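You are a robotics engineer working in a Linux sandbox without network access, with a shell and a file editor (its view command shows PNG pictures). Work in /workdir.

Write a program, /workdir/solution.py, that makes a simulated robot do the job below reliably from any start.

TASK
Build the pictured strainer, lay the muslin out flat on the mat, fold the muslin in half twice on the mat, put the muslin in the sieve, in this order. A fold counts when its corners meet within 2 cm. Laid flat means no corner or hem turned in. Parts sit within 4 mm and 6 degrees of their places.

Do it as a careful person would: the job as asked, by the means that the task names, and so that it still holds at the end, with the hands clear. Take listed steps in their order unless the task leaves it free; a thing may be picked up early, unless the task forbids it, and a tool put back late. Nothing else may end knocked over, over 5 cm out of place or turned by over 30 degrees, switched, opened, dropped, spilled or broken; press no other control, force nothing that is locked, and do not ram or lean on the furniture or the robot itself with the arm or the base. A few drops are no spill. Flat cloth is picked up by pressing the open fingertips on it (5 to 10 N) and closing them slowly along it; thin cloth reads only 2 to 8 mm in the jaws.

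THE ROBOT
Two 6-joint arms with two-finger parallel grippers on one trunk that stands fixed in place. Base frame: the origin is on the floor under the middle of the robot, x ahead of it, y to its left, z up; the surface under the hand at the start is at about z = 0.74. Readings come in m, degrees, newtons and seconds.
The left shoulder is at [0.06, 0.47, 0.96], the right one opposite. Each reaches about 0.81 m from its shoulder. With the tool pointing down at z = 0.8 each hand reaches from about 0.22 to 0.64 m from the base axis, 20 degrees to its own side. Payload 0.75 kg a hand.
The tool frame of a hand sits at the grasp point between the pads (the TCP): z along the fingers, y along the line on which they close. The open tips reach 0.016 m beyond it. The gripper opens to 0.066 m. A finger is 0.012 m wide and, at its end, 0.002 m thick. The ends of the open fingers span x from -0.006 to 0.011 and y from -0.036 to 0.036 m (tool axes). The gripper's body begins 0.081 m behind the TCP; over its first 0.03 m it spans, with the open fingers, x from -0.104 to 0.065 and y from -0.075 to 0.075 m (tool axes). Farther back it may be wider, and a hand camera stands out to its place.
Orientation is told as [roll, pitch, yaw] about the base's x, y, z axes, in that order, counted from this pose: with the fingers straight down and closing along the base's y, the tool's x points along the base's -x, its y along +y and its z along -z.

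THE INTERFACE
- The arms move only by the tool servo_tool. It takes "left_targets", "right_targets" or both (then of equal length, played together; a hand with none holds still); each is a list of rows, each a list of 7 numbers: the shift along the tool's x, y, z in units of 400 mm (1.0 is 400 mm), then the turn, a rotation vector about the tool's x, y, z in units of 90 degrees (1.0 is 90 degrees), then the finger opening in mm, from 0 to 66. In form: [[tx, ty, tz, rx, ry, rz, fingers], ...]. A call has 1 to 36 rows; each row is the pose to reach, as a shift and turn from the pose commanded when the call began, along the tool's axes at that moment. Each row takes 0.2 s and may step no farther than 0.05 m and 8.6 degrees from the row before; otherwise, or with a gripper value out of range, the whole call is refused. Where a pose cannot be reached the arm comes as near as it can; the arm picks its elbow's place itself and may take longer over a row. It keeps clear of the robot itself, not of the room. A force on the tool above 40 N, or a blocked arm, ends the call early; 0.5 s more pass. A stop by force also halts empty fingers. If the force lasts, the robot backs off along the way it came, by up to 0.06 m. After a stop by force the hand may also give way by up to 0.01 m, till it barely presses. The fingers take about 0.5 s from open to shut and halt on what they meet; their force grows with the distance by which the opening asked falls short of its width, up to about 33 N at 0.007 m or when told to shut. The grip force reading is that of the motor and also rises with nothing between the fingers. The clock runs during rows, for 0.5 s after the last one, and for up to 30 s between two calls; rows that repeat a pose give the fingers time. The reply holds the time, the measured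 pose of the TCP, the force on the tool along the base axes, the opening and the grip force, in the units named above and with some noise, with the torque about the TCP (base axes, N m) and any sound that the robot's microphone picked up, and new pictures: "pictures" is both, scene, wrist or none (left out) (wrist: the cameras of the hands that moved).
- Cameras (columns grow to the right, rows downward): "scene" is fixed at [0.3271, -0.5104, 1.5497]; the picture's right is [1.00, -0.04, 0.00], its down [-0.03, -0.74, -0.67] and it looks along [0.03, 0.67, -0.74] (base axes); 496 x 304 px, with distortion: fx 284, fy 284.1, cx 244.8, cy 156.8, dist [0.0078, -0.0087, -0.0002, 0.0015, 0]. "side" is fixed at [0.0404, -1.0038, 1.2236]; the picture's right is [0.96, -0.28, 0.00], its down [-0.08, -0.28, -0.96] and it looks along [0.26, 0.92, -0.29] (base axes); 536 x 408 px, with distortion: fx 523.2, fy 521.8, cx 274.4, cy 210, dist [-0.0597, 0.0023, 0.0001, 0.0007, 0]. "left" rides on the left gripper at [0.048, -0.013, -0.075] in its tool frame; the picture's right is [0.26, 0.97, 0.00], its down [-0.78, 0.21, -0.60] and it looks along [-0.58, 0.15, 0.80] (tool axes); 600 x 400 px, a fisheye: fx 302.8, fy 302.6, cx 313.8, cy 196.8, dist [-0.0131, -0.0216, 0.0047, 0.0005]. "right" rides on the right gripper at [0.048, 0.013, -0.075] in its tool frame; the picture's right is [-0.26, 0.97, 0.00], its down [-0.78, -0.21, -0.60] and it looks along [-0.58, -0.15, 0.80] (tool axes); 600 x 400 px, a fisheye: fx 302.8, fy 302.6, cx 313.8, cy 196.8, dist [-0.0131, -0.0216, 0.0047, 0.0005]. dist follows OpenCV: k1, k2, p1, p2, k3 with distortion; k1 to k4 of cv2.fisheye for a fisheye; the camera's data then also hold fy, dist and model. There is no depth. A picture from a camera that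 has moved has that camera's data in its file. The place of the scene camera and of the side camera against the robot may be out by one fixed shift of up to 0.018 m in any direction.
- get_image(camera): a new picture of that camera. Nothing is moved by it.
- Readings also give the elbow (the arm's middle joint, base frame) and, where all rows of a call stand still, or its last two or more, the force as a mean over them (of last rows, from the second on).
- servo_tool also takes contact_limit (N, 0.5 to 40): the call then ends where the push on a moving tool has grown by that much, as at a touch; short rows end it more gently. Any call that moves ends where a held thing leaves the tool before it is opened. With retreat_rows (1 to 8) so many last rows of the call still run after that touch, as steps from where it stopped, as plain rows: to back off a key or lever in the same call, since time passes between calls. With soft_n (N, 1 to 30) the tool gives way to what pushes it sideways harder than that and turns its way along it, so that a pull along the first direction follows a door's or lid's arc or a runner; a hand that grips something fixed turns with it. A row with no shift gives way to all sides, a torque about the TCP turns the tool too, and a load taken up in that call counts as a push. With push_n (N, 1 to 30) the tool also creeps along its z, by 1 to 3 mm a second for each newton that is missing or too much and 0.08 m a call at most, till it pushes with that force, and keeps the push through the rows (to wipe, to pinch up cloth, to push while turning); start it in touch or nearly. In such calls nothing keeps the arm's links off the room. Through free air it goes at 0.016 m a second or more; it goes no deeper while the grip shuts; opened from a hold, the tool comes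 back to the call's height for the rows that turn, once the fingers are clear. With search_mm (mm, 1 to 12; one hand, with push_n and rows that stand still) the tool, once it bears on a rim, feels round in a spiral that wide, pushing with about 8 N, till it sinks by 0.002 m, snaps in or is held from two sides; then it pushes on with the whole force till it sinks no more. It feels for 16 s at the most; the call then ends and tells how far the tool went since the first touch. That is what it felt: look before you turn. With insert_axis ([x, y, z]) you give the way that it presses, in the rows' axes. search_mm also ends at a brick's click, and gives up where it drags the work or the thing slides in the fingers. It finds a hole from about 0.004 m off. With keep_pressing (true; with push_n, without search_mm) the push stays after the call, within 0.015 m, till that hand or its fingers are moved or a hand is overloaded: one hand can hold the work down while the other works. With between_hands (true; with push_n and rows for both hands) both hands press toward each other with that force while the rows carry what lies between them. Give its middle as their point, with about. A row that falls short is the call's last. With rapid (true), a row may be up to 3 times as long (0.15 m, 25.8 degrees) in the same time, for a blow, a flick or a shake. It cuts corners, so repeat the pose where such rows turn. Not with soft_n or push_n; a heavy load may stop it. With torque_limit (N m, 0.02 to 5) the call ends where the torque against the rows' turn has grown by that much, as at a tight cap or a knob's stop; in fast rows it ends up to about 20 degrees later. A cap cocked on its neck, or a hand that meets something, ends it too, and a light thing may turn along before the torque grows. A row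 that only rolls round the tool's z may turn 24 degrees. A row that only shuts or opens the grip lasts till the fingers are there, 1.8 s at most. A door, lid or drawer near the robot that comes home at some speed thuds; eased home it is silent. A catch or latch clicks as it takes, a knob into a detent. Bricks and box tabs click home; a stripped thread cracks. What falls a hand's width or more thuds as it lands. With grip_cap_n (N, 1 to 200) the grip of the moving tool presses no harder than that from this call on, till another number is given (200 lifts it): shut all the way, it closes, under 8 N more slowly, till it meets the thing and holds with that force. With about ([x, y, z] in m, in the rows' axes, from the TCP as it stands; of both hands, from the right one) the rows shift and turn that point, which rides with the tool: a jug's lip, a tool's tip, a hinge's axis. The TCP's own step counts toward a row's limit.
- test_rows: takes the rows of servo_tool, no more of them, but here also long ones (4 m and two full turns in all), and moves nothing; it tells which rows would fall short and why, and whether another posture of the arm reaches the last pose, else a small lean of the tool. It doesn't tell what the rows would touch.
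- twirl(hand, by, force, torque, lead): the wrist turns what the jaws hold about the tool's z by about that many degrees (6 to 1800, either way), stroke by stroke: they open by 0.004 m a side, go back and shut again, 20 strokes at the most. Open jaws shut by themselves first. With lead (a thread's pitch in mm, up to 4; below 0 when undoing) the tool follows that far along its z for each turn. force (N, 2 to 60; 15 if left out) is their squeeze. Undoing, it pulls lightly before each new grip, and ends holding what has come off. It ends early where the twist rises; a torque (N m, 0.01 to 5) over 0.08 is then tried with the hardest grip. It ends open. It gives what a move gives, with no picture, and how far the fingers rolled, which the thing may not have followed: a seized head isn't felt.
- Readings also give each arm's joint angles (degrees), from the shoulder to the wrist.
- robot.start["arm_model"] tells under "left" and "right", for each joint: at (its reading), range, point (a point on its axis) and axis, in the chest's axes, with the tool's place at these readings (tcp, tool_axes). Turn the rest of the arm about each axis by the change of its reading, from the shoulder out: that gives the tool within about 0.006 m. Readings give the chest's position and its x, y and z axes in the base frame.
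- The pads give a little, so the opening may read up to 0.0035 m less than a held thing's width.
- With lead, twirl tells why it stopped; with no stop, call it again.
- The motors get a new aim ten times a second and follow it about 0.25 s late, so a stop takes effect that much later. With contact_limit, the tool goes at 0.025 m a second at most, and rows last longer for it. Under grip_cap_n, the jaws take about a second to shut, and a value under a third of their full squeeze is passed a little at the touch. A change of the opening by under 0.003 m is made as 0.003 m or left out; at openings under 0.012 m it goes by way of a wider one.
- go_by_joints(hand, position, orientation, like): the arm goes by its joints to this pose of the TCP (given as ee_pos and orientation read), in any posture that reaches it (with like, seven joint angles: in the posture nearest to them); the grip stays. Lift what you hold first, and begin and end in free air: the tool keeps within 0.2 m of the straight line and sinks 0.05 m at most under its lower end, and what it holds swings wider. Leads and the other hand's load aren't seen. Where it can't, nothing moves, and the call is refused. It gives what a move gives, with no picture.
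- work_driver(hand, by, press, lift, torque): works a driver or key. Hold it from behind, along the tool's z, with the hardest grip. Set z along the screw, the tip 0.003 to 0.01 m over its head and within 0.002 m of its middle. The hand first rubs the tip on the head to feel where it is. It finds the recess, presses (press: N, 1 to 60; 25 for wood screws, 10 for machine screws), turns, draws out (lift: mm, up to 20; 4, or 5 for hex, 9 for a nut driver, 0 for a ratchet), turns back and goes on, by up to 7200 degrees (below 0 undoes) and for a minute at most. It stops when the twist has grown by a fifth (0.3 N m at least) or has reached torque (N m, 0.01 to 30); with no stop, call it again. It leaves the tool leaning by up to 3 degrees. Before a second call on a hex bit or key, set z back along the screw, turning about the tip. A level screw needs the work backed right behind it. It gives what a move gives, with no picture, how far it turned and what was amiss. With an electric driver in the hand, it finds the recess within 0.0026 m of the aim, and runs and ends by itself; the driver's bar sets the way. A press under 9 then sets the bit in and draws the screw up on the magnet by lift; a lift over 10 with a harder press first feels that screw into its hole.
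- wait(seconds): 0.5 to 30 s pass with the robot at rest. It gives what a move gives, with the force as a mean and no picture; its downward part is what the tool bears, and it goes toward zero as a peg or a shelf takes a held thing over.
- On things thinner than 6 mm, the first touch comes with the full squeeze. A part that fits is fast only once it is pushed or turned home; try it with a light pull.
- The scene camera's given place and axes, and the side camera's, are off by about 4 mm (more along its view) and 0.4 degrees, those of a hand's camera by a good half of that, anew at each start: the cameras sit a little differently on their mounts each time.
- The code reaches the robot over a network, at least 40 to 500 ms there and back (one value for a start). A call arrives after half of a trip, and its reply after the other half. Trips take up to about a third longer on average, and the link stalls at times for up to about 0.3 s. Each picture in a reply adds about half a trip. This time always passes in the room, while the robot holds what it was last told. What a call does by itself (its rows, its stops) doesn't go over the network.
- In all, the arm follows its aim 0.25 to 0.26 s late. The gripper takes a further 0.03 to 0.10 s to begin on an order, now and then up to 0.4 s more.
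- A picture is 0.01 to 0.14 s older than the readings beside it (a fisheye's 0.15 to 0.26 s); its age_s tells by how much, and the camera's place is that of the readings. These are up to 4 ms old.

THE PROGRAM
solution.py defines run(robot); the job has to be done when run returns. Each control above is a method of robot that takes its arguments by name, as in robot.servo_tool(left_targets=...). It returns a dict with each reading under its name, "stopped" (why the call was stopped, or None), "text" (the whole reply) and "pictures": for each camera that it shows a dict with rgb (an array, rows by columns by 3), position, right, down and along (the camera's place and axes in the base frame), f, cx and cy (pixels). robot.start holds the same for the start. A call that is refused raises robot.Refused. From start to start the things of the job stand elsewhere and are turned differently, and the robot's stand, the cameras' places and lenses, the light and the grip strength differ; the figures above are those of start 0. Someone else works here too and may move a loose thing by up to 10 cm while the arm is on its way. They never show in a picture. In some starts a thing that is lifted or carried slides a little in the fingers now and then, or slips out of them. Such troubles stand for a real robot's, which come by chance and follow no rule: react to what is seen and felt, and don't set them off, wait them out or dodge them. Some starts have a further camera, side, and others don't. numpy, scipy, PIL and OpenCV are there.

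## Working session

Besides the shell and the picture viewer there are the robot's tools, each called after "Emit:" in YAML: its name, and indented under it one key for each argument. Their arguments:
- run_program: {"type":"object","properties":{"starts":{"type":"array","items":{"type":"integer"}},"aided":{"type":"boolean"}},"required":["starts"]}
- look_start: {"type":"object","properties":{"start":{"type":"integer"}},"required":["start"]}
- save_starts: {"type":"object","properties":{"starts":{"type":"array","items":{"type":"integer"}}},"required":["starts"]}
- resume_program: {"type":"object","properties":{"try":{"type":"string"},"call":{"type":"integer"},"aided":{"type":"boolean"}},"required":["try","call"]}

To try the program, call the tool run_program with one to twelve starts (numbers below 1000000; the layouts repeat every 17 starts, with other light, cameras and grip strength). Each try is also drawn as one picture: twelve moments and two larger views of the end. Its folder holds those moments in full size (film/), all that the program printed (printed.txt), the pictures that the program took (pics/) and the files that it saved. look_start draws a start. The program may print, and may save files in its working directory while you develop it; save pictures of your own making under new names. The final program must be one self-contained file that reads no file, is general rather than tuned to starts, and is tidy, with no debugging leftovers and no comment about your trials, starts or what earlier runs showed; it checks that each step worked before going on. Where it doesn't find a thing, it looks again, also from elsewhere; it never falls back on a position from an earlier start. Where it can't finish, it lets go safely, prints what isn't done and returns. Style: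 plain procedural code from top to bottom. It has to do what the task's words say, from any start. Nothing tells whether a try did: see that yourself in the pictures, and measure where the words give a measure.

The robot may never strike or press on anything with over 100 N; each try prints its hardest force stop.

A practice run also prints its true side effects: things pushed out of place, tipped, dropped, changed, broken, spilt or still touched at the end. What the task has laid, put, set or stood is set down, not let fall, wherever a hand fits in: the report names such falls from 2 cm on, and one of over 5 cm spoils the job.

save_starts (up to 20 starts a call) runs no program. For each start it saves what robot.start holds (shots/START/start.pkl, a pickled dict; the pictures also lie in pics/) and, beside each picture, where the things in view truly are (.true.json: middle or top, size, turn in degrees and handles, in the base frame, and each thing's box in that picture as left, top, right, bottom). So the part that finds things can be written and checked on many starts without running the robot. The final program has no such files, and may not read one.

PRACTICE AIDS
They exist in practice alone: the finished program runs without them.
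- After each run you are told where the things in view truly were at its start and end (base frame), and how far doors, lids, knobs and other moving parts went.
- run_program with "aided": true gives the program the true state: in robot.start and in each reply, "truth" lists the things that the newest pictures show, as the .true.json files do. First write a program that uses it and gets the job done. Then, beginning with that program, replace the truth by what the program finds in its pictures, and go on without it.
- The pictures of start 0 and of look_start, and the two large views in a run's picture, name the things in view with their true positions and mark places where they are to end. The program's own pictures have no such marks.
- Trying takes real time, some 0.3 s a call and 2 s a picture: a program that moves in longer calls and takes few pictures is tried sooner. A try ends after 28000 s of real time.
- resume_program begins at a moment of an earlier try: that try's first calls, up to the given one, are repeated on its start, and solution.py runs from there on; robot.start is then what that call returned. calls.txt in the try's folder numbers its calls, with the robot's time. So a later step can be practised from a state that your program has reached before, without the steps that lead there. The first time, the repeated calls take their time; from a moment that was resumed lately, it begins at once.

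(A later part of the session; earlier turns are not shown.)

```bash
cd /workdir && wc -l src/*.py && cat src/60_cloth.py src/63_pinch.py
```

```text
    99 src/10_geom.py
   262 src/20_arm.py
   175 src/30_vision.py
   104 src/35_filter.py
   161 src/40_space.py
    51 src/45_map.py
   130 src/50_things.py
   145 src/52_find.py
   279 src/55_build.py
   175 src/60_cloth.py
   144 src/63_pinch.py
   223 src/65_handle.py
   193 src/70_fold.py
    21 src/80_main.py
  2162 total


# ---------------------------------------------------------------- seeing the muslin

SIDE = 0.24


def cloth_cells(w, view):
    """Which cells show muslin in this view, and which can be judged at all."""
    colour, seen = overhead(without_surroundings(w, view), MAT_TOP + 0.001)
    mat = place_of(w, "mat")
    on_mat, off_mat = covered(mat, MAT_HALF - 0.005, MAT_HALF - 0.005), ~covered(mat, MAT_HALF + 0.005, MAT_HALF + 0.005)
    red, blueness = colour[..., 0], colour[..., 2] - colour[..., 0]
    if (seen & off_mat).sum() < 200:
        blue, table_red = 60.0, 180.0
    else:
        blue = np.percentile(blueness[seen & off_mat], 65)
        table_red = np.median(red[seen & off_mat & (blueness > 0.6 * blue)])
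    dark = table_red / 1.36
    if (seen & on_mat).sum() > 2000:
        dark = min(np.percentile(red[seen & on_mat], 15) * 1.05, dark * 1.15)
    white = np.percentile(red[seen], 99.5) if seen.any() else 255.0
    pale = blueness < 0.42 * blue
    bright = red > dark + max(0.4 * (white - dark), 0.2 * dark)
    cloth = np.where(on_mat, bright, pale & np.where(off_mat, red > 0.6 * dark, bright))
    arm = cv2.dilate((red < 0.6 * dark).astype(np.uint8), disc(2)) > 0
    beside = MAP_XY[..., 1] < w["cloth_limit"]
    return cloth, seen & ~arm & beside & (on_mat | (table_red < 232) & (MAP_XY[..., 0] > TABLE_EDGE))


def find_cloth(w, views):
    """The muslin's outline as all these views agree on it, or None."""
    votes = [cloth_cells(w, view) for view in views]
    judged = np.any([seen for _, seen in votes], 0)
    mask = tidy(np.all([cloth | ~seen for cloth, seen in votes], 0) & judged)
    for area, points in patches(mask):
        cells = tuple(np.round((points - MAP_START) / CELL).astype(int).T)
        cut = cv2.dilate(np.pad(~judged, 1, constant_values=True).astype(np.uint8), disc(3))[1:-1, 1:-1][cells] > 0
        if 0.08 < area / SIDE ** 2 < 1.25 and cut.mean() < 0.45 and np.ptp(points, axis=0).max() < 1.6 * SIDE:
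            return {"outline": evenly(points), "share": area / SIDE ** 2, "cut": points[cut],
                    "middle": np.r_[middle_of(points), MAT_TOP]}
    return None


def middle_of(points):
    moments = cv2.moments(points.astype(np.float32))
    return np.array([moments["m10"], moments["m01"]]) / moments["m00"]


def evenly(points, step=0.002):
    """A closed outline, smoothed and cut into equal steps."""
    points = sum(np.roll(points, k, 0) for k in (-1, 0, 1)) / 3
    closed = np.vstack([points, points[:1]])
    length = np.r_[0, np.cumsum(np.linalg.norm(np.diff(closed, axis=0), axis=1))]
    return np.stack([np.interp(np.arange(0, length[-1], step), length, closed[:, k]) for k in (0, 1)], 1)


def fit_line(points):
    """A point on the best line, its direction along the points' order, and their scatter about it."""
    middle = points.mean(0)
    _, sizes, axes = np.linalg.svd(points - middle, full_matrices=False)
    return middle, axes[0] * np.sign(axes[0] @ (points[-1] - points[0])), sizes[1] / np.sqrt(len(points))


def cross2(a, b):
    return a[..., 0] * b[..., 1] - a[..., 1] * b[..., 0]


def jutting_points(cloth):
    """The places where the outline juts out, each with the way into the cloth and how much it is like a true corner."""
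    outline, found = cloth["outline"], []
    before, after = unit(outline - np.roll(outline, 9, 0)), unit(np.roll(outline, -9, 0) - outline)
    turn = np.arctan2(cross2(before, after), (before * after).sum(1))
    for k in np.flatnonzero((turn > 0.45) & (turn >= np.max([np.roll(turn, k) for k in range(-9, 10)], 0))):
        if len(cloth["cut"]) and np.linalg.norm(cloth["cut"] - outline[k], axis=1).min() < 0.008:
            continue
        _, first, rough_first = fit_line(np.roll(outline, -k, 0)[-20:-2])
        _, second, rough_second = fit_line(np.roll(outline, -k, 0)[3:21])
        angle = np.arctan2(cross2(first, second), first @ second)
        likeness = np.exp(-((angle - np.pi / 2) / 0.4) ** 2 - (max(rough_first, rough_second) / 0.003) ** 2
                          - (max(angle - turn[k], 0) / 0.5) ** 2)
        found.append({"point": np.r_[outline[k], MAT_TOP], "inward": bearing(after[k] - before[k] + second - first),
                      "turn": turn[k], "likeness": likeness, "index": k})
    return found


def four_sides(cloth):
    """The corners of the four-sided figure that fits the outline best, counter-clockwise, and the outline's worst miss."""
    outline = cloth["outline"]
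    corners = cv2.boxPoints(cv2.minAreaRect(outline.astype(np.float32))).astype(float)
    corners = corners if cross2(corners[1] - corners[0], corners[2] - corners[1]) > 0 else corners[::-1]
    for _ in range(2):
        sides = np.roll(corners, -1, 0) - corners
        depth = cross2(unit(sides), outline[:, None] - corners)
        along = ((outline[:, None] - corners) * sides).sum(2) / (sides ** 2).sum(1)
        lines = []
        for k in range(4):
            own = (np.abs(depth).argmin(1) == k) & (np.abs(along[:, k] - 0.5) < 0.4)
            if own.sum() < 8:
                return corners, 1.0
            lines.append(fit_line(outline[own][np.argsort(along[own, k])])[:2])
        corners = np.array([a + u * cross2(b - a, v) / cross2(u, v) for (a, u), (b, v) in zip(lines[-1:] + lines, lines)])
    depth = cross2(unit(np.roll(corners, -1, 0) - corners), outline[:, None] - corners)
    missing = np.linalg.norm(outline[:, None] - corners, axis=2).min(0)
    return corners, max(np.abs(depth.min(1)).max(), 0.7 * missing.max())


def corner_gaps(cloth):
    """The corners of the whole square that fits the outline best, and how far the outline falls short of each."""
    corners = four_sides(cloth)[0]
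    spokes = ((corners - corners.mean(0)) @ [1, 1j] * (-1j) ** np.arange(4)).sum()
    ideal = (SIDE + 0.002) / np.sqrt(2) * spokes / abs(spokes) * 1j ** np.arange(4)
    ideal = corners.mean(0) + np.c_[ideal.real, ideal.imag]
    return ideal, np.array([max(-depth_in(cloth, corner), 0.0) for corner in ideal])


def side_lengths(corners):
    return np.linalg.norm(np.roll(corners, -1, 0) - corners, axis=1)


def depth_in(cloth, point):
    """How far a point lies inside the muslin's outline."""
    return cv2.pointPolygonTest(1000 * cloth["outline"].astype(np.float32), (1000 * point[0], 1000 * point[1]), True) / 1000


def on_mat_by(w, point):
    """How far a point lies inside the mat's edge."""
    return MAT_HALF - np.abs(apply(inv(place_of(w, "mat")), [point[0], point[1], MAT_TOP])[:2]).max()


def has_folds(cloth, count):
    """Whether the outline is that of the muslin lying flat, or truly folded in half once or twice."""
    corners, miss = four_sides(cloth)
    sides = np.sort(side_lengths(corners))
    if count == 0:
        return cloth["share"] > 0.98 and corner_gaps(cloth)[1].max() < 0.007 and sides[0] > SIDE - 0.01
    over = sides - (SIDE / 2, SIDE / 2, SIDE / count, SIDE / count)
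    return miss < 0.012 and over.min() > -0.016 and over.max() < 0.016


def look_at_cloth(w, target):
    """Find the muslin near the target, with both cameras if both hands reach there."""
    views, mat_seen = [], on_mat_by(w, target) < 0
    loosen(w, "mat", 0.004, 0.025)
    for turn, distance in ((1.75, 0.42), (0.2, 0.38), (-1.0, 0.38)):
        poses = {hand: watch_pose(w, hand, target, -SIDES[hand] * turn, distance, 0.42 if turn > 1 else 0.0) for hand in HANDS}
        if turn < 1 or target[1] < -0.15 or poses["left"] is None:
            poses["left"] = park(w, "left")
        if poses["right"] is None:
            poses["right"] = park(w, "right")
        new = watch(w, poses)
        views += new
        mat_seen = any([observe(w, view, "mat", mat_shape) for view in new]) or mat_seen
        if not mat_seen and len(views) > 1:
            mat_seen = locate(w, "mat", views, MAT_TOP, 0.0004)
        cloth = find_cloth(w, views)
        if cloth is not None and len(cloth["cut"]) < 8:
            break
        if cloth is not None:
            target = cloth["middle"]
    return cloth


def search_cloth(w):
    """Find the muslin: on the mat or where the hands last left it, else anywhere on the free part of the table."""
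    mat = place_of(w, "mat")[:3, 3]
    beside = [np.r_[x, y, MAT_TOP] for x, y in ((0.52, -0.22), (0.34, -0.26), (0.46, -0.46), (0.6, 0.02))]
    first = [mat] if w["on_mat"] else []
    for target in first + beside + [mat]:
        cloth = look_at_cloth(w, target)
        if cloth is not None:
            w["on_mat"] = on_mat_by(w, cloth["middle"]) > -0.04
            print("seen", round(cloth["share"], 3), four_sides(cloth)[1], side_lengths(four_sides(cloth)[0]), "gaps", (corner_gaps(cloth)[1] * 1e3).round(), len(cloth["cut"])); cloth_state(w, "seen")  # DEV
            return cloth
    raise GiveUp("cannot find the muslin")


# ---------------------------------------------------------------- pinching the muslin
# A style tells where the outer and the inner finger start and where they meet, counted inward from the muslin's edge.
# A scoop sweeps the outer finger along the mat against the inner one, and takes all layers by a short tab;
# a ridge has both fingers on the cloth, and gathers its top layer alone.

SCOOP, WIDE_SCOOP, RIDGE = (-0.007, 0.021, 0.021), (-0.009, 0.035, 0.035), (0.006, 0.048, 0.027)
PINCH_PUSH, SCOOP_TILT, HEM_INSET = 7.0, 0.06, 0.008


def level_pose(w, hand, spot, yaw, wrist):
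    """The pose with both fingertips level on the spot that leans most nearly as `wrist` tells, and its cost; or None."""
    for pitch in sorted(np.radians(np.arange(-50, 51, 5)), key=lambda pitch: abs(pitch - wrist @ heading(yaw))):
        T = raised(at_tip(tool_axes(yaw, pitch), spot), 0.006 * abs(np.sin(pitch)))
        if fits(w, hand, T, 0.008) and fits(w, hand, raised(T, 0.04), 0.008):
            return (pitch / 0.6) ** 2 + 0.1 * wrap(yaw - outward(w, hand, spot)) ** 2, T
    return None


def grasps_at(w, hand, edge, way, style, wrist=np.zeros(3)):
    """The ways for a hand to pinch in this style from the edge point inward along `way`: its poses open and shut."""
    outer, inner, meet = style
    spot = edge + (outer + inner) / 2 * way
    spot[2] = (MAT_TOP if on_mat_by(w, edge + inner * way) > 0 else TABLE) + 0.001
    level = (on_mat_by(w, edge + outer * way) > 0) == (spot[2] > MAT_TOP)
    tilt = 0.0 if outer > 0 else SCOOP_TILT if level else SCOOP_TILT / 2
    found = []
    for cost, T in filter(None, (level_pose(w, hand, spot, bearing(way) + flip, wrist) for flip in (-np.pi / 2, np.pi / 2))):
        T = at_tip(rot(np.cross(way, UP) * tilt) @ T[:3, :3], tip_of(T))
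        found.append({"cost": cost, "way": way, "style": style, "pose": T, "held": shifted(T, (meet - (outer + inner) / 2) * way)})
    return found


def closing_pose(grasp, opening):
    return between(grasp["held"], grasp["pose"], opening / opening_for(grasp))


def on_one_level(w, edge, way, style):
    """Whether the mat's edge leaves the fingers free to close in this style."""
    outer, inner = (on_mat_by(w, edge + far * way) for far in style[:2])
    return max(outer, inner) < -0.006 or inner > 0.006 and outer > (0.001 if style[0] > 0 else -0.016)


def edge_grasps(w, hand, cloth, point, way, style):
    """The ways for a hand to pinch the muslin's edge near a point, closing along `way`."""
    for aside in sorted(np.arange(-0.024, 0.025, 0.002), key=abs):
        track = [point + aside * np.cross(UP, way) + far * way for far in np.arange(-0.01, 0.02, 0.001)]
        edge = next((spot for spot in track if depth_in(cloth, spot) > 0.0005), None)
        if edge is None or depth_in(cloth, edge + style[1] * way) < HEM_INSET:
            continue
        for extra, own in enumerate([style] + [tuple(np.add(RIDGE, deeper)) for deeper in np.arange(0.0, 0.035, 0.006)]):
            if on_one_level(w, edge, way, own):
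                return [dict(grasp, cost=grasp["cost"] + 20 * abs(aside) + 0.6 * extra + (extra > 0))
                        for grasp in grasps_at(w, hand, edge, way, own)]
        break
    return []


def widened(grasp):
    """The grasp to try where this one came up empty."""
    outer, inner, meet = grasp["style"]
    style = WIDE_SCOOP if outer < 0 else (outer - 0.007, inner + 0.007, meet)
    return dict(grasp, style=style, pose=shifted(grasp["pose"], (style[0] + style[1] - outer - inner) / 2 * grasp["way"]),
                held=shifted(grasp["held"], (style[2] - meet) * grasp["way"]))


def opening_for(grasp):
    return 1000 * (grasp["style"][1] - grasp["style"][0])


def holds_cloth(w, hand):
    return w[hand]["opening"] > 0.0008


def close_on_cloth(w, grasps):
    """Press the open fingertips down, close them slowly, and lift a little."""
    touch_down(w, {hand: grasp["pose"] for hand, grasp in grasps.items()})
    press(w, PINCH_PUSH, {hand: [opening_for(grasp)] for hand, grasp in grasps.items()})
    for h, g in grasps.items(): print('pressed', h, g["style"], miss_of(w, h, g["pose"], TIP) * 1e3, w[h]['force'], np.degrees(split_turn(w[h], g["pose"])).round())  # DEV
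    goals, grips = {}, {}
    for hand, grasp in grasps.items():
        grips[hand] = [*np.linspace(opening_for(grasp), 13.0, 6), 0.0, 0.0, 0.0]
        sunk = miss_of(w, hand, grasp["pose"], TIP)[2]
        goals[hand] = [raised(closing_pose(grasp, grip), sunk) for grip in grips[hand][1:7]]
    if not move_hands(w, goals, step=0.012, grip=grips, forces=dict.fromkeys(grasps, -PINCH_PUSH * UP)):
        press(w, PINCH_PUSH, dict.fromkeys(grasps, [0.0] * 2))
    for h, g in grasps.items(): print('shut', h, w[h]['opening'], miss_of(w, h, g["held"], TIP) * 1e3, w[h]['force'])  # DEV
    for _ in range(3):
        if move_hands(w, {hand: [raised(grasp["held"], 0.025)] for hand, grasp in grasps.items()}, step=0.012, grip=0.0):
            break
    print('lifted', [w[h]['opening'] for h in grasps])  # DEV
    regain_aims(w, grasps)


def come_over(w, poses, grips):
    """Bring these hands down to just above their poses, with the other one out of the way."""
    for hand in HANDS:
        if hand not in poses and np.linalg.norm(miss_of(w, hand, park(w, hand))) > 0.03:
            travel(w, {hand: park(w, hand)})
    travel(w, {hand: raised(T, 0.08) for hand, T in poses.items()}, {hand: [raised(T, 0.014)] for hand, T in poses.items()},
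           grip=grips, learn=True)


def pinch(w, grasps):
    """Take the muslin with these grasps, widening those that come up empty; tell whether all hands hold it."""
    come_over(w, {hand: grasp["pose"] for hand, grasp in grasps.items()},
              {hand: [opening_for(grasp)] for hand, grasp in grasps.items()})
    close_on_cloth(w, grasps)
    empty = {hand: widened(grasp) for hand, grasp in grasps.items() if not holds_cloth(w, hand)}
    if empty and clearance(w, {hand: grasp["pose"] for hand, grasp in empty.items()}) > 0:
        grasps.update(empty)
        move_hands(w, {hand: [raised(grasp["pose"], 0.016)] for hand, grasp in empty.items()},
                   grip={hand: [opening_for(grasp)] for hand, grasp in empty.items()})
        close_on_cloth(w, empty)
    if all(holds_cloth(w, hand) for hand in grasps):
        return True
    move_hands(w, {hand: [raised(grasp["held"], 0.003)] for hand, grasp in grasps.items()}, step=0.012)
    let_go(w, {hand: -grasp["way"] for hand, grasp in grasps.items()})
    return False


def carry(w, routes, step):
    """Take the muslin along the routes; if it slips, go on with what is still held. Tell whether it all arrived."""
    if not move_hands(w, routes, step=step) and any(holds_cloth(w, hand) for hand in routes):
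        regain_aims(w, routes)
        move_hands(w, {hand: route[-1:] for hand, route in routes.items()}, step=step)
    return all(holds_cloth(w, hand) for hand in routes)


def let_go(w, aways, stroke=0.03, force=0.0, poses=None):
    """Open the fingers and stroke them off the muslin, each hand its own way, so that the tab it held lies down."""
    poses = poses or {hand: tool(w, hand) for hand in aways}
    set_grips(w, aways, 16.0)
    ends = {}
    for hand, away in aways.items():
        steps = [shifted(poses[hand], share * stroke * away) for share in (1.0, 0.75, 0.5, 0.25, 0.0)]
        ends[hand] = next((T for T in steps if fits(w, hand, T, 0.002)), steps[-1])
    for goals, options in (({hand: [T] for hand, T in ends.items()}, {"step": 0.008, "forces": dict.fromkeys(ends, -force * UP)}),
                           ({hand: [raised(T, 0.07)] for hand, T in ends.items()}, {})):
        for _ in range(3):
            if move_hands(w, goals, grip=16.0, **options):
                break
        print("stroked", *[(h, miss_of(w, h, goals[h][0], TIP) * 1e3, w[h]["force"]) for h in goals]) if options else 0  # DEV
```

```bash
cd /workdir && cat src/65_handle.py src/70_fold.py src/80_main.py
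```

```text
# ---------------------------------------------------------------- laying the muslin out

IRON = 2.5
SMOOTHING, SMOOTH_PUSH = (0.001, 0.059, 0.059), 4.0


def staleness(w, jut):
    """1 for a point where a hand lately let go or failed, else 0."""
    return float(any(np.linalg.norm((jut["point"] - point)[:2]) < 0.05 for point in w["held_at"]))


def trail_route(w, hand, T):
    """Poses that lift the muslin from the pinch at T and trail it down across the mat, toward the hand's side; or None."""
    along, yaw = np.array([0.0, SIDES[hand], 0.0]), split_turn(w[hand], T)[2]
    for nearer in np.arange(0.0, 0.1, 0.015):
        middle = place_of(w, "mat")[:3, 3] + [-0.6 * nearer, -0.025, 0.0]
        points = [tip_of(T) + UP * 0.25, middle + (nearer - 0.13) * along + UP * (0.35 - nearer),
                  middle + (nearer - 0.13) * along + UP * (0.27 - nearer), middle + 0.09 * along + UP * 0.05,
                  middle + 0.12 * along + UP * 0.006]
        route = [hold_pose(w, hand, point, yaw) for point in points]
        if all(step is not None for step in route):
            return route
    return None


def draw_out(w, cloth):
    """Lift the muslin by one point of its outline, and lay it out lengthwise over the mat."""
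    options = [(jut["turn"] + 2 * jut["likeness"] - 0.3 * (grasp["cost"] + skew ** 2) - staleness(w, jut)
                + w["chance"].uniform(0, 0.2), hand, grasp, jut)
               for hand in HANDS for jut in jutting_points(cloth) for skew in (0.0, 0.5, -0.5)
               for grasp in edge_grasps(w, hand, cloth, jut["point"], heading(jut["inward"] + skew), SCOOP)]
    for _, hand, grasp, jut in sorted(options, key=lambda option: -option[0]):
        route = trail_route(w, hand, grasp["held"])
        if route is not None:
            w["held_at"], w["doubled"] = [jut["point"]], False
            if pinch(w, {hand: grasp}):
                carry(w, {hand: route}, 0.035)
                w["held_at"], w["on_mat"] = [], True
                let_go(w, {hand: np.array([0.0, SIDES[hand], 0.0])})
            return


def lay_frame(w):
    mat = place_of(w, "mat")
    return upright(*mat[:3, 3], wrap(yaw_of(mat), np.pi / 2))


def lay_route(w, hand, plan, grasp, width):
    """A hand's poses from holding the muslin up, `width` from the other hand, to having trailed it down; or None."""
    inset = abs(cross2(plan["span"], tip_of(grasp["held"]) - plan["pair"][hand]["point"]))
    end = SIDE / 2 - min(inset, 0.025) if plan["hem"] else 0.07
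    across = min(width / 2 - 0.008, 0.108) - (hand == "right") * width
    yaw = split_turn(w[hand], grasp["held"])[2] + plan["swing"]
    route = [hold_pose(w, hand, apply(lay_frame(w), [plan["way"] * (end - behind), across, height]), yaw)
             for behind, height in ((0.27, 0.27), (0.235, 0.19), (0.065, 0.045), (0.0, 0.003))]
    return route if all(T is not None and abs(split_turn(w[hand], T)[2] - yaw) < 1 for T in route) else None


def plan_spread(w, cloth, pair, hem, flip):
    """How both hands pinch these two points and lay the muslin down, the same side up unless `flip`; or None."""
    span = pair["left"]["point"] - pair["right"]["point"]
    plan = {"pair": pair, "hem": hem, "span": unit(span), "swing": wrap(yaw_of(lay_frame(w)) + np.pi / 2 - bearing(span)),
            "way": np.sign(cross2(span, cloth["middle"] - pair["right"]["point"])) * (-1 if flip else 1)}
    skews = (0.0, 0.3, -0.3) if flip else (0.4, -0.4, 0.0, 0.8, 1.2, 1.57)
    options = {hand: [dict(grasp, cost=grasp["cost"] + 2 * (skew - skews[0]) ** 2) for skew in skews
                      for grasp in edge_grasps(w, hand, cloth, pair[hand]["point"], -SIDES[hand] * heading(
                          bearing(span) - SIDES[hand] * plan["way"] * skew), pair[hand]["style"])] for hand in HANDS}
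    tried = 0
    for both in sorted(((a, b) for a in options["left"] for b in options["right"]), key=lambda p: p[0]["cost"] + p[1]["cost"]):
        grasps = dict(zip(HANDS, both))
        held = {hand: grasp["held"] for hand, grasp in grasps.items()}
        if any(grasp.get("useless") for grasp in both) or clearance(w, held) < 0.006:
            continue
        width = np.linalg.norm(tip_of(held["left"]) - tip_of(held["right"]))
        routes = {hand: lay_route(w, hand, plan, grasps[hand], width) for hand in HANDS}
        for hand in HANDS:
            grasps[hand]["useless"] = routes[hand] is None
        if all(routes.values()):
            routes = {hand: [raised(held[hand], 0.17)] + routes[hand] for hand in HANDS}
            if tightest(w, held, routes) > 0.003:
                return dict(plan, grasps=grasps, routes=routes, cost=both[0]["cost"] + both[1]["cost"] + 0.5 * plan["swing"] ** 2)
            tried += 1
            if tried > 4:
                break
    return None


def choose_spread(w, cloth, flip):
    """The plan for the two points of the outline that are most like the ends of one hem, or None."""
    juts, outline, pairs = jutting_points(cloth), cloth["outline"], []
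    for jut in juts:
        layered = cloth["share"] < 0.7 and not staleness(w, jut) and w["doubled"]
        jut["style"] = RIDGE if layered else SCOOP
    for first in juts:
        for second in juts:
            span = second["point"] - first["point"]
            length, count = np.linalg.norm(span), (second["index"] - first["index"]) % len(outline)
            if length < 0.15 or count > len(outline) / 2:
                continue
            bulge = np.abs(cross2(unit(span), np.roll(outline, -first["index"], 0)[:count] - first["point"][:2])).max()
            hem = bulge < 0.018 and 0.19 < length < 0.262
            stale = staleness(w, first), staleness(w, second)
            score = (first["likeness"] + second["likeness"] + 0.3 * (first["turn"] + second["turn"]) + 4 * length
                     + hem * (1 + 2 * max(first["likeness"], second["likeness"])) - 0.3 * sum(stale) - 4 * min(stale)
                     + w["chance"].uniform(0, 0.2))
            pairs += [(score, dict(zip(HANDS, pair)), hem) for pair in ((first, second), (second, first))
                      if pair[0]["point"][1] - pair[1]["point"][1] > -0.06]
    best = None
    for score, pair, hem in sorted(pairs, key=lambda pair: -pair[0]):
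        if best is not None and score < best["score"]:
            break
        plan = plan_spread(w, cloth, pair, hem, flip)
        if plan is not None and (best is None or score - 0.3 * plan["cost"] > best["score"]):
            best = dict(plan, score=score - 0.3 * plan["cost"])
    return best


def hands_apart(w):
    return np.linalg.norm(tip_of(tool(w, "left")) - tip_of(tool(w, "right")))


def draw_taut(w, poses, step):
    """Move the hands apart from these poses until they lag."""
    along = tip_of(poses["left"]) - tip_of(poses["right"])
    for extra in np.arange(step, 0.25, step):
        move_hands(w, {hand: [shifted(poses[hand], SIDES[hand] * unit(along) * extra / 2)] for hand in HANDS}, step=0.012)
        lag = np.linalg.norm(along) + extra - hands_apart(w)
        print("stretch", round(hands_apart(w), 4), round(lag * 1e3, 1), w["left"]["opening"], w["right"]["opening"])  # DEV
        if lag > 0.007 or hands_apart(w) > 1.3 * SIDE or not all(holds_cloth(w, hand) for hand in HANDS):
            break


def spread_out(w, plan):
    """Lift the muslin with both hands, draw it taut, and trail it down on the mat."""
    grasps, routes = plan["grasps"], plan["routes"]
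    w["held_at"] = [jut["point"] for jut in plan["pair"].values()]
    if not pinch(w, grasps):
        return
    held = carry(w, {hand: routes[hand][:2] for hand in HANDS}, 0.035)
    if held:
        draw_taut(w, {hand: routes[hand][1] for hand in HANDS}, 0.014 if plan["hem"] else 0.022)
        w["doubled"] = hands_apart(w) > SIDE - 0.01
        plan["hem"] = not w["doubled"] and (plan["hem"] or hands_apart(w) > 0.18)
        taut = {hand: lay_route(w, hand, plan, grasps[hand], hands_apart(w) - 0.004) for hand in HANDS}
        routes = taut if all(taut.values()) else routes
    cloth_state(w, "hanging")  # DEV
    held = carry(w, {hand: routes[hand][-4:] for hand in HANDS}, 0.024)
    cloth_state(w, "down")  # DEV
    w["held_at"] = [tip_of(tool(w, hand)) for hand in HANDS]
    let_go(w, {hand: -rot(UP * plan["swing"]) @ grasps[hand]["way"] for hand in HANDS}, 0.036, IRON * held,
           {hand: routes[hand][-1] for hand in HANDS})


def smoothing_stroke(w, corner, inward):
    """The best way to pin the muslin near a corner with one finger and stroke out over it with the other, or None."""
    options = []
    for hand in HANDS:
        for skew in (0.0, 0.35, -0.35, 0.65, -0.65):
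            way = rot(UP * skew) @ inward
            edge = corner + 0.009 * (inward - way)
            options += [(grasp["cost"] + 2 * skew ** 2 + 0.2 * SIDES[hand] * inward[1], hand, grasp)
                        for grasp in grasps_at(w, hand, edge, way, SMOOTHING)
                        if fits(w, hand, shifted(grasp["pose"], -0.008 * way), 0.006)]
    return min(options, key=lambda option: option[0])[1:] if options else None


def smooth_corners(w, strokes):
    """Press the shut fingertips on the muslin and open them, so that the outer ones lay its corners down."""
    shut = {hand: closing_pose(grasp, 4.0) for hand, grasp in strokes.items()}
    come_over(w, shut, dict.fromkeys(strokes, [4.0]))
    touch_down(w, shut)
    goals, grips = {}, [*np.linspace(4.0, 58.0, 9)[1:], OPEN]
    for hand, grasp in strokes.items():
        sunk = miss_of(w, hand, shut[hand], TIP)[2]
        goals[hand] = [raised(closing_pose(grasp, grip), sunk) for grip in grips]
    move_hands(w, goals, step=0.03, grip=dict.fromkeys(strokes, grips + [OPEN] * 3),
               forces={hand: -SMOOTH_PUSH * (UP + 0.3 * grasp["way"]) for hand, grasp in strokes.items()})
    print("smoothed", *[(h, miss_of(w, h, goals[h][-1], TIP) * 1e3, w[h]["force"]) for h in goals])  # DEV
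    rise(w, strokes, 0.06)


def smooth_out(w, corners):
    """Stroke down those corners of the spread muslin that a hand can reach, two at a time where there is room."""
    corners = np.c_[corners, np.full(4, MAT_TOP)]
    strokes = [stroke for corner in sorted(corners, key=lambda corner: corner[0])
               if (stroke := smoothing_stroke(w, corner, unit(corners.mean(0) - corner)))]
    print("strokes", [(h, g["pose"][:2, 3].round(2), round(g["cost"], 1)) for h, g in strokes])  # DEV
    while strokes:
        now = dict([strokes.pop(0)])
        if strokes and strokes[0][0] not in now:
            both = {**now, strokes[0][0]: strokes[0][1]}
            if clearance(w, {hand: grasp["held"] for hand, grasp in both.items()}) > 0.005:
                now = dict(both, **dict([strokes.pop(0)]))
        smooth_corners(w, now)
        cloth_state(w, "smoothed")  # DEV


def lay_flat(w, cloth):
    """Work on the muslin until it lies flat on the mat, and give its outline."""
    smoothed = False
    for _ in range(24):
        corners, gaps = corner_gaps(cloth)
        spread_wide = cloth["share"] > 0.94 and gaps.max() < 0.03
        on_mat = min(on_mat_by(w, corner) for corner in corners) > -0.004
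        if smoothed and on_mat and has_folds(cloth, 0):
            return cloth
        if spread_wide and on_mat and not smoothed:
            smooth_out(w, corners)
            smoothed, w["held_at"] = True, []
        else:
            plan = None
            if cloth["middle"][1] > place_of(w, "mat")[1, 3] - 0.2:
                plan = smoothed and choose_spread(w, cloth, True) or choose_spread(w, cloth, False)
            if plan: print("plan", round(plan["score"], 1), plan["hem"], plan["way"], "flip" * smoothed)  # DEV
            if plan:
                spread_out(w, plan)
            else:
                draw_out(w, cloth)
            smoothed = False
        cloth = search_cloth(w)
    raise GiveUp("the muslin does not lie flat")


# ---------------------------------------------------------------- folding

MIDDLE_RIDGE, END_SCOOP, CORNER_SCOOP = (0.001, 0.045, 0.023), (-0.008, 0.035, 0.035), (-0.008, 0.028, 0.028)
TAUT, FOLD_SHORT = 0.002, 0.006


def turning_route(w, hand, grasp, start, goal):
    """Poses that turn the edge pinched at `start` over onto `goal`, ending with the fingers pointing back; or None."""
    way, first, route = grasp["way"], tip_of(grasp["held"]), []
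    span = goal - start - (2 * (first - start) @ way + FOLD_SHORT) * way
    for share in np.linspace(0.1, 1.0, 10):
        height = 0.012 * share + 0.38 * (span @ way) * np.sin(np.pi * share)
        back = rot(np.cross(UP, way) * grasp["back"] * np.clip(2 * share - 0.7, 0.0, 1.0))
        route.append(at_tip(back @ grasp["held"][:3, :3], first + span * (1 - np.cos(np.pi * share)) / 2 + UP * height))
    return route if all(fits(w, hand, T, 0.003) for T in route[::-1]) else None


def end_turns(w, start, goal):
    """The ways to scoop up an end of the doubled muslin at `start` and turn it over: (cost, hand, grasp)."""
    way, turns = unit(goal - start), []
    for hand in HANDS if on_one_level(w, start, way, END_SCOOP) else ():
        for lean in (0.0, -0.17, -0.35, 0.17, -0.5):
            for grasp in grasps_at(w, hand, start, way, END_SCOOP, lean * heading(outward(w, hand, start))):
                backs = (back for back in np.arange(0.88, 0.4, -0.07) if turning_route(w, hand, dict(grasp, back=back), start, goal))
                if back := next(backs, None):
                    turns.append((grasp["cost"] - 3 * back, hand, dict(grasp, back=back)))
    return turns


def strip_places(w):
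    """Places on the mat for the doubled muslin, with x along it, from which a hand can fold it again with room to spare."""
    mat, options = place_of(w, "mat")[:3, 3], []
    for angle in np.radians([20, 30, 40]):
        for shift in ((0.0, 0.0), (0.0, 0.025), (0.012, 0.015), (0.0, 0.045)):
            place = upright(*mat, angle) @ pose(p=[*shift, 0.0])
            room = min(on_mat_by(w, corner) for corner in apply(place, rectangle(0.12, 0.06, 0, ANY, 0.06)[:, :3]))
            costs = [min([turn[0] for turn in end_turns(w, *apply(place, [[0.12 + more, y, 0], [more - 0.12, y, 0]]))] + [9.0])
                     for more, y in ((0.008, -0.02), (-0.008, 0.015))]
            options.append((sum(costs) + 100 * max(0.012 - room, 0) - 0.5 * angle, place))
    print("places", np.array([o[0] for o in options]).round(1) + 5.3)  # DEV
    return [place for _, place in sorted(options, key=lambda option: option[0])]


def middle_routes(w, hand, spot, middle, way, swing, end):
    """Ways for a hand to lift a point of the fold line, swing round, and trail both halves down: (cost, grasp, poses)."""
    trail, spoke = rot(UP * swing) @ way, (spot - middle) * (1 + TAUT / np.linalg.norm(spot - middle))
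    over = end - 0.19 * trail
    stages = [(middle + (over - middle) * share + UP * height, share) for share, height in ((0, 0.12), (1 / 3, 0.13), (2 / 3, 0.13))]
    stages += [(end - behind * trail + UP * height, 1.0) for behind, height in ((0.19, 0.13), (0.14, 0.098), (0.045, 0.04), (0.0, 0.008))]
    wrist, found = unit(spoke) * (0.3 if hand == "right" else 0.0), []
    for grasp in grasps_at(w, hand, spot - MIDDLE_RIDGE[2] * way, way, MIDDLE_RIDGE, wrist):
        yaw, route = split_turn(w[hand], grasp["pose"])[2], []
        for point, share in stages:
            T = hold_pose(w, hand, point + rot(UP * swing * share) @ spoke, yaw + swing * share, wrist @ heading(yaw))
            if T is None or abs(split_turn(w[hand], T)[2] - yaw - swing * share) > 1:
                break
            route.append(T)
        else:
            found.append((grasp["cost"] + max(tilt_of(T @ pose(DOWN)) for T in route), grasp, route))
    return found


def plan_first_fold(w, corners, place):
    """Both hands' grasps and routes that leave the doubled muslin at this place, and the way it is trailed; or None."""
    middles, plans = (corners + np.roll(corners, -1, 0)) / 2, []
    for left, right in zip(middles, np.roll(middles, 2, 0)):
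        swing = wrap(yaw_of(place) - bearing(left - right))
        for side in (1, -1) if abs(swing) < 1.7 else ():
            way, end = side * unit(np.cross(UP, left - right)), apply(place, [0.0, side * 0.055, 0.0])
            for inset in (0.14, 0.2):
                options = [middle_routes(w, hand, own + inset * (other - own), middles.mean(0), way, swing, end)
                           for hand, own, other in (("left", left, right), ("right", right, left))]
                plans += [(one[0] + other[0] + 3 * inset + 0.2 * abs(swing), side * place[:3, 1], {"left": one, "right": other})
                          for one in options[0] for other in options[1]]
    for _, trail, both in sorted(plans, key=lambda plan: plan[0]):
        grasps, routes = ({hand: both[hand][k] for hand in HANDS} for k in (1, 2))
        if tightest(w, {hand: grasps[hand]["pose"] for hand in HANDS}, routes) > 0.006:
            print("fold plan", round(_, 2), np.degrees(yaw_of(place)).round(), trail, [np.degrees(split_turn(w[h], T)).round() for h in HANDS for T in (grasps[h]["pose"], routes[h][-1])])  # DEV
            return grasps, routes, trail
    return None


def corners_of(cloth):
    return np.c_[four_sides(cloth)[0], np.full(4, MAT_TOP)]


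def fold_first(w, cloth):
    """Lift the flat muslin along its middle line, so that its halves hang together, and trail them down."""
    plan = next(filter(None, (plan_first_fold(w, corners_of(cloth), place) for place in strip_places(w))), None)
    if plan is None:
        return
    grasps, routes, w["closed_side"] = plan
    w["_way"] = grasps["left"]["way"]  # DEV
    if pinch(w, grasps):
        carry(w, {hand: routes[hand][:4] for hand in HANDS}, 0.025)
        cloth_state(w, "hanging")  # DEV
        carry(w, {hand: routes[hand][4:] for hand in HANDS}, 0.018)
        cloth_state(w, "down")  # DEV
        w["held_at"], w["doubled"] = [tip_of(tool(w, hand)) for hand in HANDS], True
        let_go(w, dict.fromkeys(HANDS, w["closed_side"]), 0.024)


def layer_left(w, hand, edge, way):
    """Whether the hand's camera still sees muslin lying where the edge was lifted from."""
    cloth, seen = cloth_cells(w, look(w, hand))
    zone = seen & covered(upright(*(edge + 0.014 * way), bearing(way)), 0.009, 0.04)
    print("zone", zone.sum(), (cloth & zone).sum())  # DEV
    return (cloth & zone).sum() > 0.2 * zone.sum()


def fold_second(w, cloth):
    """Scoop up both layers at one end of the doubled muslin, and turn them over onto the other end."""
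    corners, plans = corners_of(cloth), []
    for a, b, c, d in (np.roll(corners, -k, 0) for k in range(4)):
        share = 0.5 - 0.08 * np.sign((b - a) @ w["closed_side"])
        start, goal = a + share * (b - a), d + share * (c - d)
        if np.linalg.norm(goal - start) > 0.8 * SIDE:
            plans += [(*turn, start, goal) for turn in end_turns(w, start, goal)]
    if not plans:
        return
    _, hand, grasp, start, goal = min(plans, key=lambda plan: plan[0])
    grasps, way = {hand: grasp}, grasp["way"]
    print("end turn", hand, start, goal, np.degrees(split_turn(w[hand], grasp["pose"])).round(), grasp["back"])  # DEV
    if not pinch(w, grasps):
        return
    route = turning_route(w, hand, grasps[hand], start, goal) or turning_route(w, hand, grasp, start, goal)
    held = carry(w, {hand: route[:3]}, 0.014)
    cloth_state(w, "lifted")  # DEV
    if not held or layer_left(w, hand, start, way):
        carry(w, {hand: route[1::-1] + [shifted(grasps[hand]["held"], 0.003 * UP - 0.002 * way)]}, 0.014)
        let_go(w, {hand: -way}, 0.036, IRON, {hand: raised(grasps[hand]["held"], 0.003)})
        return
    carry(w, {hand: route[3:]}, 0.014)
    settle(w, hand, route[-1], 0.002, TIP, 1)
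    print("turned", miss_of(w, hand, route[-1], TIP) * 1e3, tip_of(route[-1]), w[hand]["opening"]); cloth_state(w, "down")  # DEV
    w["held_at"], w["closed_corner"] = [], w["closed_side"] - way
    set_grips(w, [hand], 12.0)
    move(w, hand, *(at_tip(rot(np.cross(way, UP) * back) @ route[-1][:3, :3], tip_of(route[-1]) + out * way + up * UP)
                    for out, up, back in ((0.034, 0.008, 0.19), (0.034, 0.06, 0.3))), step=0.014, grip=12.0)


def fold_muslin(w):
    """Lay the muslin out and fold it twice, starting over whenever a fold is not true; give its outline."""
    cloth = search_cloth(w)
    for _ in range(5):
        cloth = lay_flat(w, cloth)
        for count, fold in enumerate((fold_first, fold_second)):
            for _ in range(5):
                if has_folds(cloth, count):
                    fold(w, cloth)
                    cloth = search_cloth(w)
            if not has_folds(cloth, count + 1):
                break
        else:
            return cloth
    raise GiveUp("the muslin's corners do not meet")


def sieve_route(w, grasp):
    """The left hand's poses that take the hanging muslin over the sieve and trail it in, and the way it trails; or None."""
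    sieve, routes = place_of(w, "sieve"), []
    floor, first_yaw = sieve[:3, 3] - UP * 0.03, split_turn(w["left"], grasp["held"])[2]
    for way in (heading(yaw_of(sieve) + (k + 0.5) * np.pi / 2) for k in range(4)):
        yaw = first_yaw + wrap(bearing(way) - bearing(-grasp["way"]))
        points = [floor + way * ahead + UP * height for ahead, height in
                  ((-0.095, 0.205), (-0.095, 0.18), (-0.075, 0.14), (-0.02, 0.092), (0.035, 0.04), (0.06, 0.01))]
        route = [hold_pose(w, "left", np.r_[tip_of(grasp["held"])[:2], points[0][2]], first_yaw)]
        route += [hold_pose(w, "left", point, yaw, margin=-1.0) for point in points]
        if all(T is not None for T in route) and all(abs(split_turn(w["left"], T)[2] - yaw) < 1 for T in route[1:]):
            routes.append((abs(yaw - first_yaw) + 4 * tilt_of(route[-1] @ pose(DOWN)), route, way))
    return min(routes, key=lambda option: option[0])[1:] if routes else None


def put_in_sieve(w, cloth):
    """Scoop up the folded muslin by its closed corner and lay it in the sieve; tell whether it arrived."""
    corners = corners_of(cloth)
    corner = max(corners, key=lambda corner: corner @ w["closed_corner"])
    inward = unit(corners.mean(0) - corner)
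    for grasp in sorted(edge_grasps(w, "left", cloth, corner + 0.005 * inward, inward, CORNER_SCOOP), key=lambda grasp: grasp["cost"]):
        plan = sieve_route(w, grasp)
        if plan is not None and pinch(w, {"left": grasp}):
            route, way = plan
            held = carry(w, {"left": route[:1]}, 0.025) and carry(w, {"left": route[1:2]}, 0.025)
            cloth_state(w, "hanging")  # DEV
            held = held and carry(w, {"left": route[2:]}, 0.012)
            cloth_state(w, "down")  # DEV
            set_grips(w, ["left"], 14.0)
            drawn_back = shifted(tool(w, "left"), 0.012 * way + 0.012 * UP)
            move(w, "left", drawn_back, raised(drawn_back, 0.1), grip=14.0, step=0.014)
            return held
    return False


# ---------------------------------------------------------------- the job

def touch_mat(w, hands):
    frame = lay_frame(w)
    feel_height(w, {hand: hold_pose(w, hand, apply(frame, [-0.03, SIDES[hand] * 0.1, 0.0]), yaw_of(frame)) for hand in hands}, MAT_TOP)


def turn_to_mat(w):
    """Calibrate both arms on the mat, by sight and by touch."""
    for name in ["dish", "can", *POSTS]:
        w["blocks"].pop(name, None)
    w["cloth_limit"] = footprint("base", place_of(w, "base"))[:, 1].min()
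    recheck(w, "mat", 0.36)
    middle = place_of(w, "mat")[:3, 3]
    for turn, distance, least in ((1.0, 0.33, 0.55), (-1.75, 0.4, 0.42)):
        poses = {hand: watch_pose(w, hand, middle, SIDES[hand] * turn, distance, least) for hand in HANDS}
        for view in watch(w, {hand: T for hand, T in poses.items() if T is not None}):
            observe(w, view, "mat", mat_shape)
    touch_mat(w, HANDS)
```

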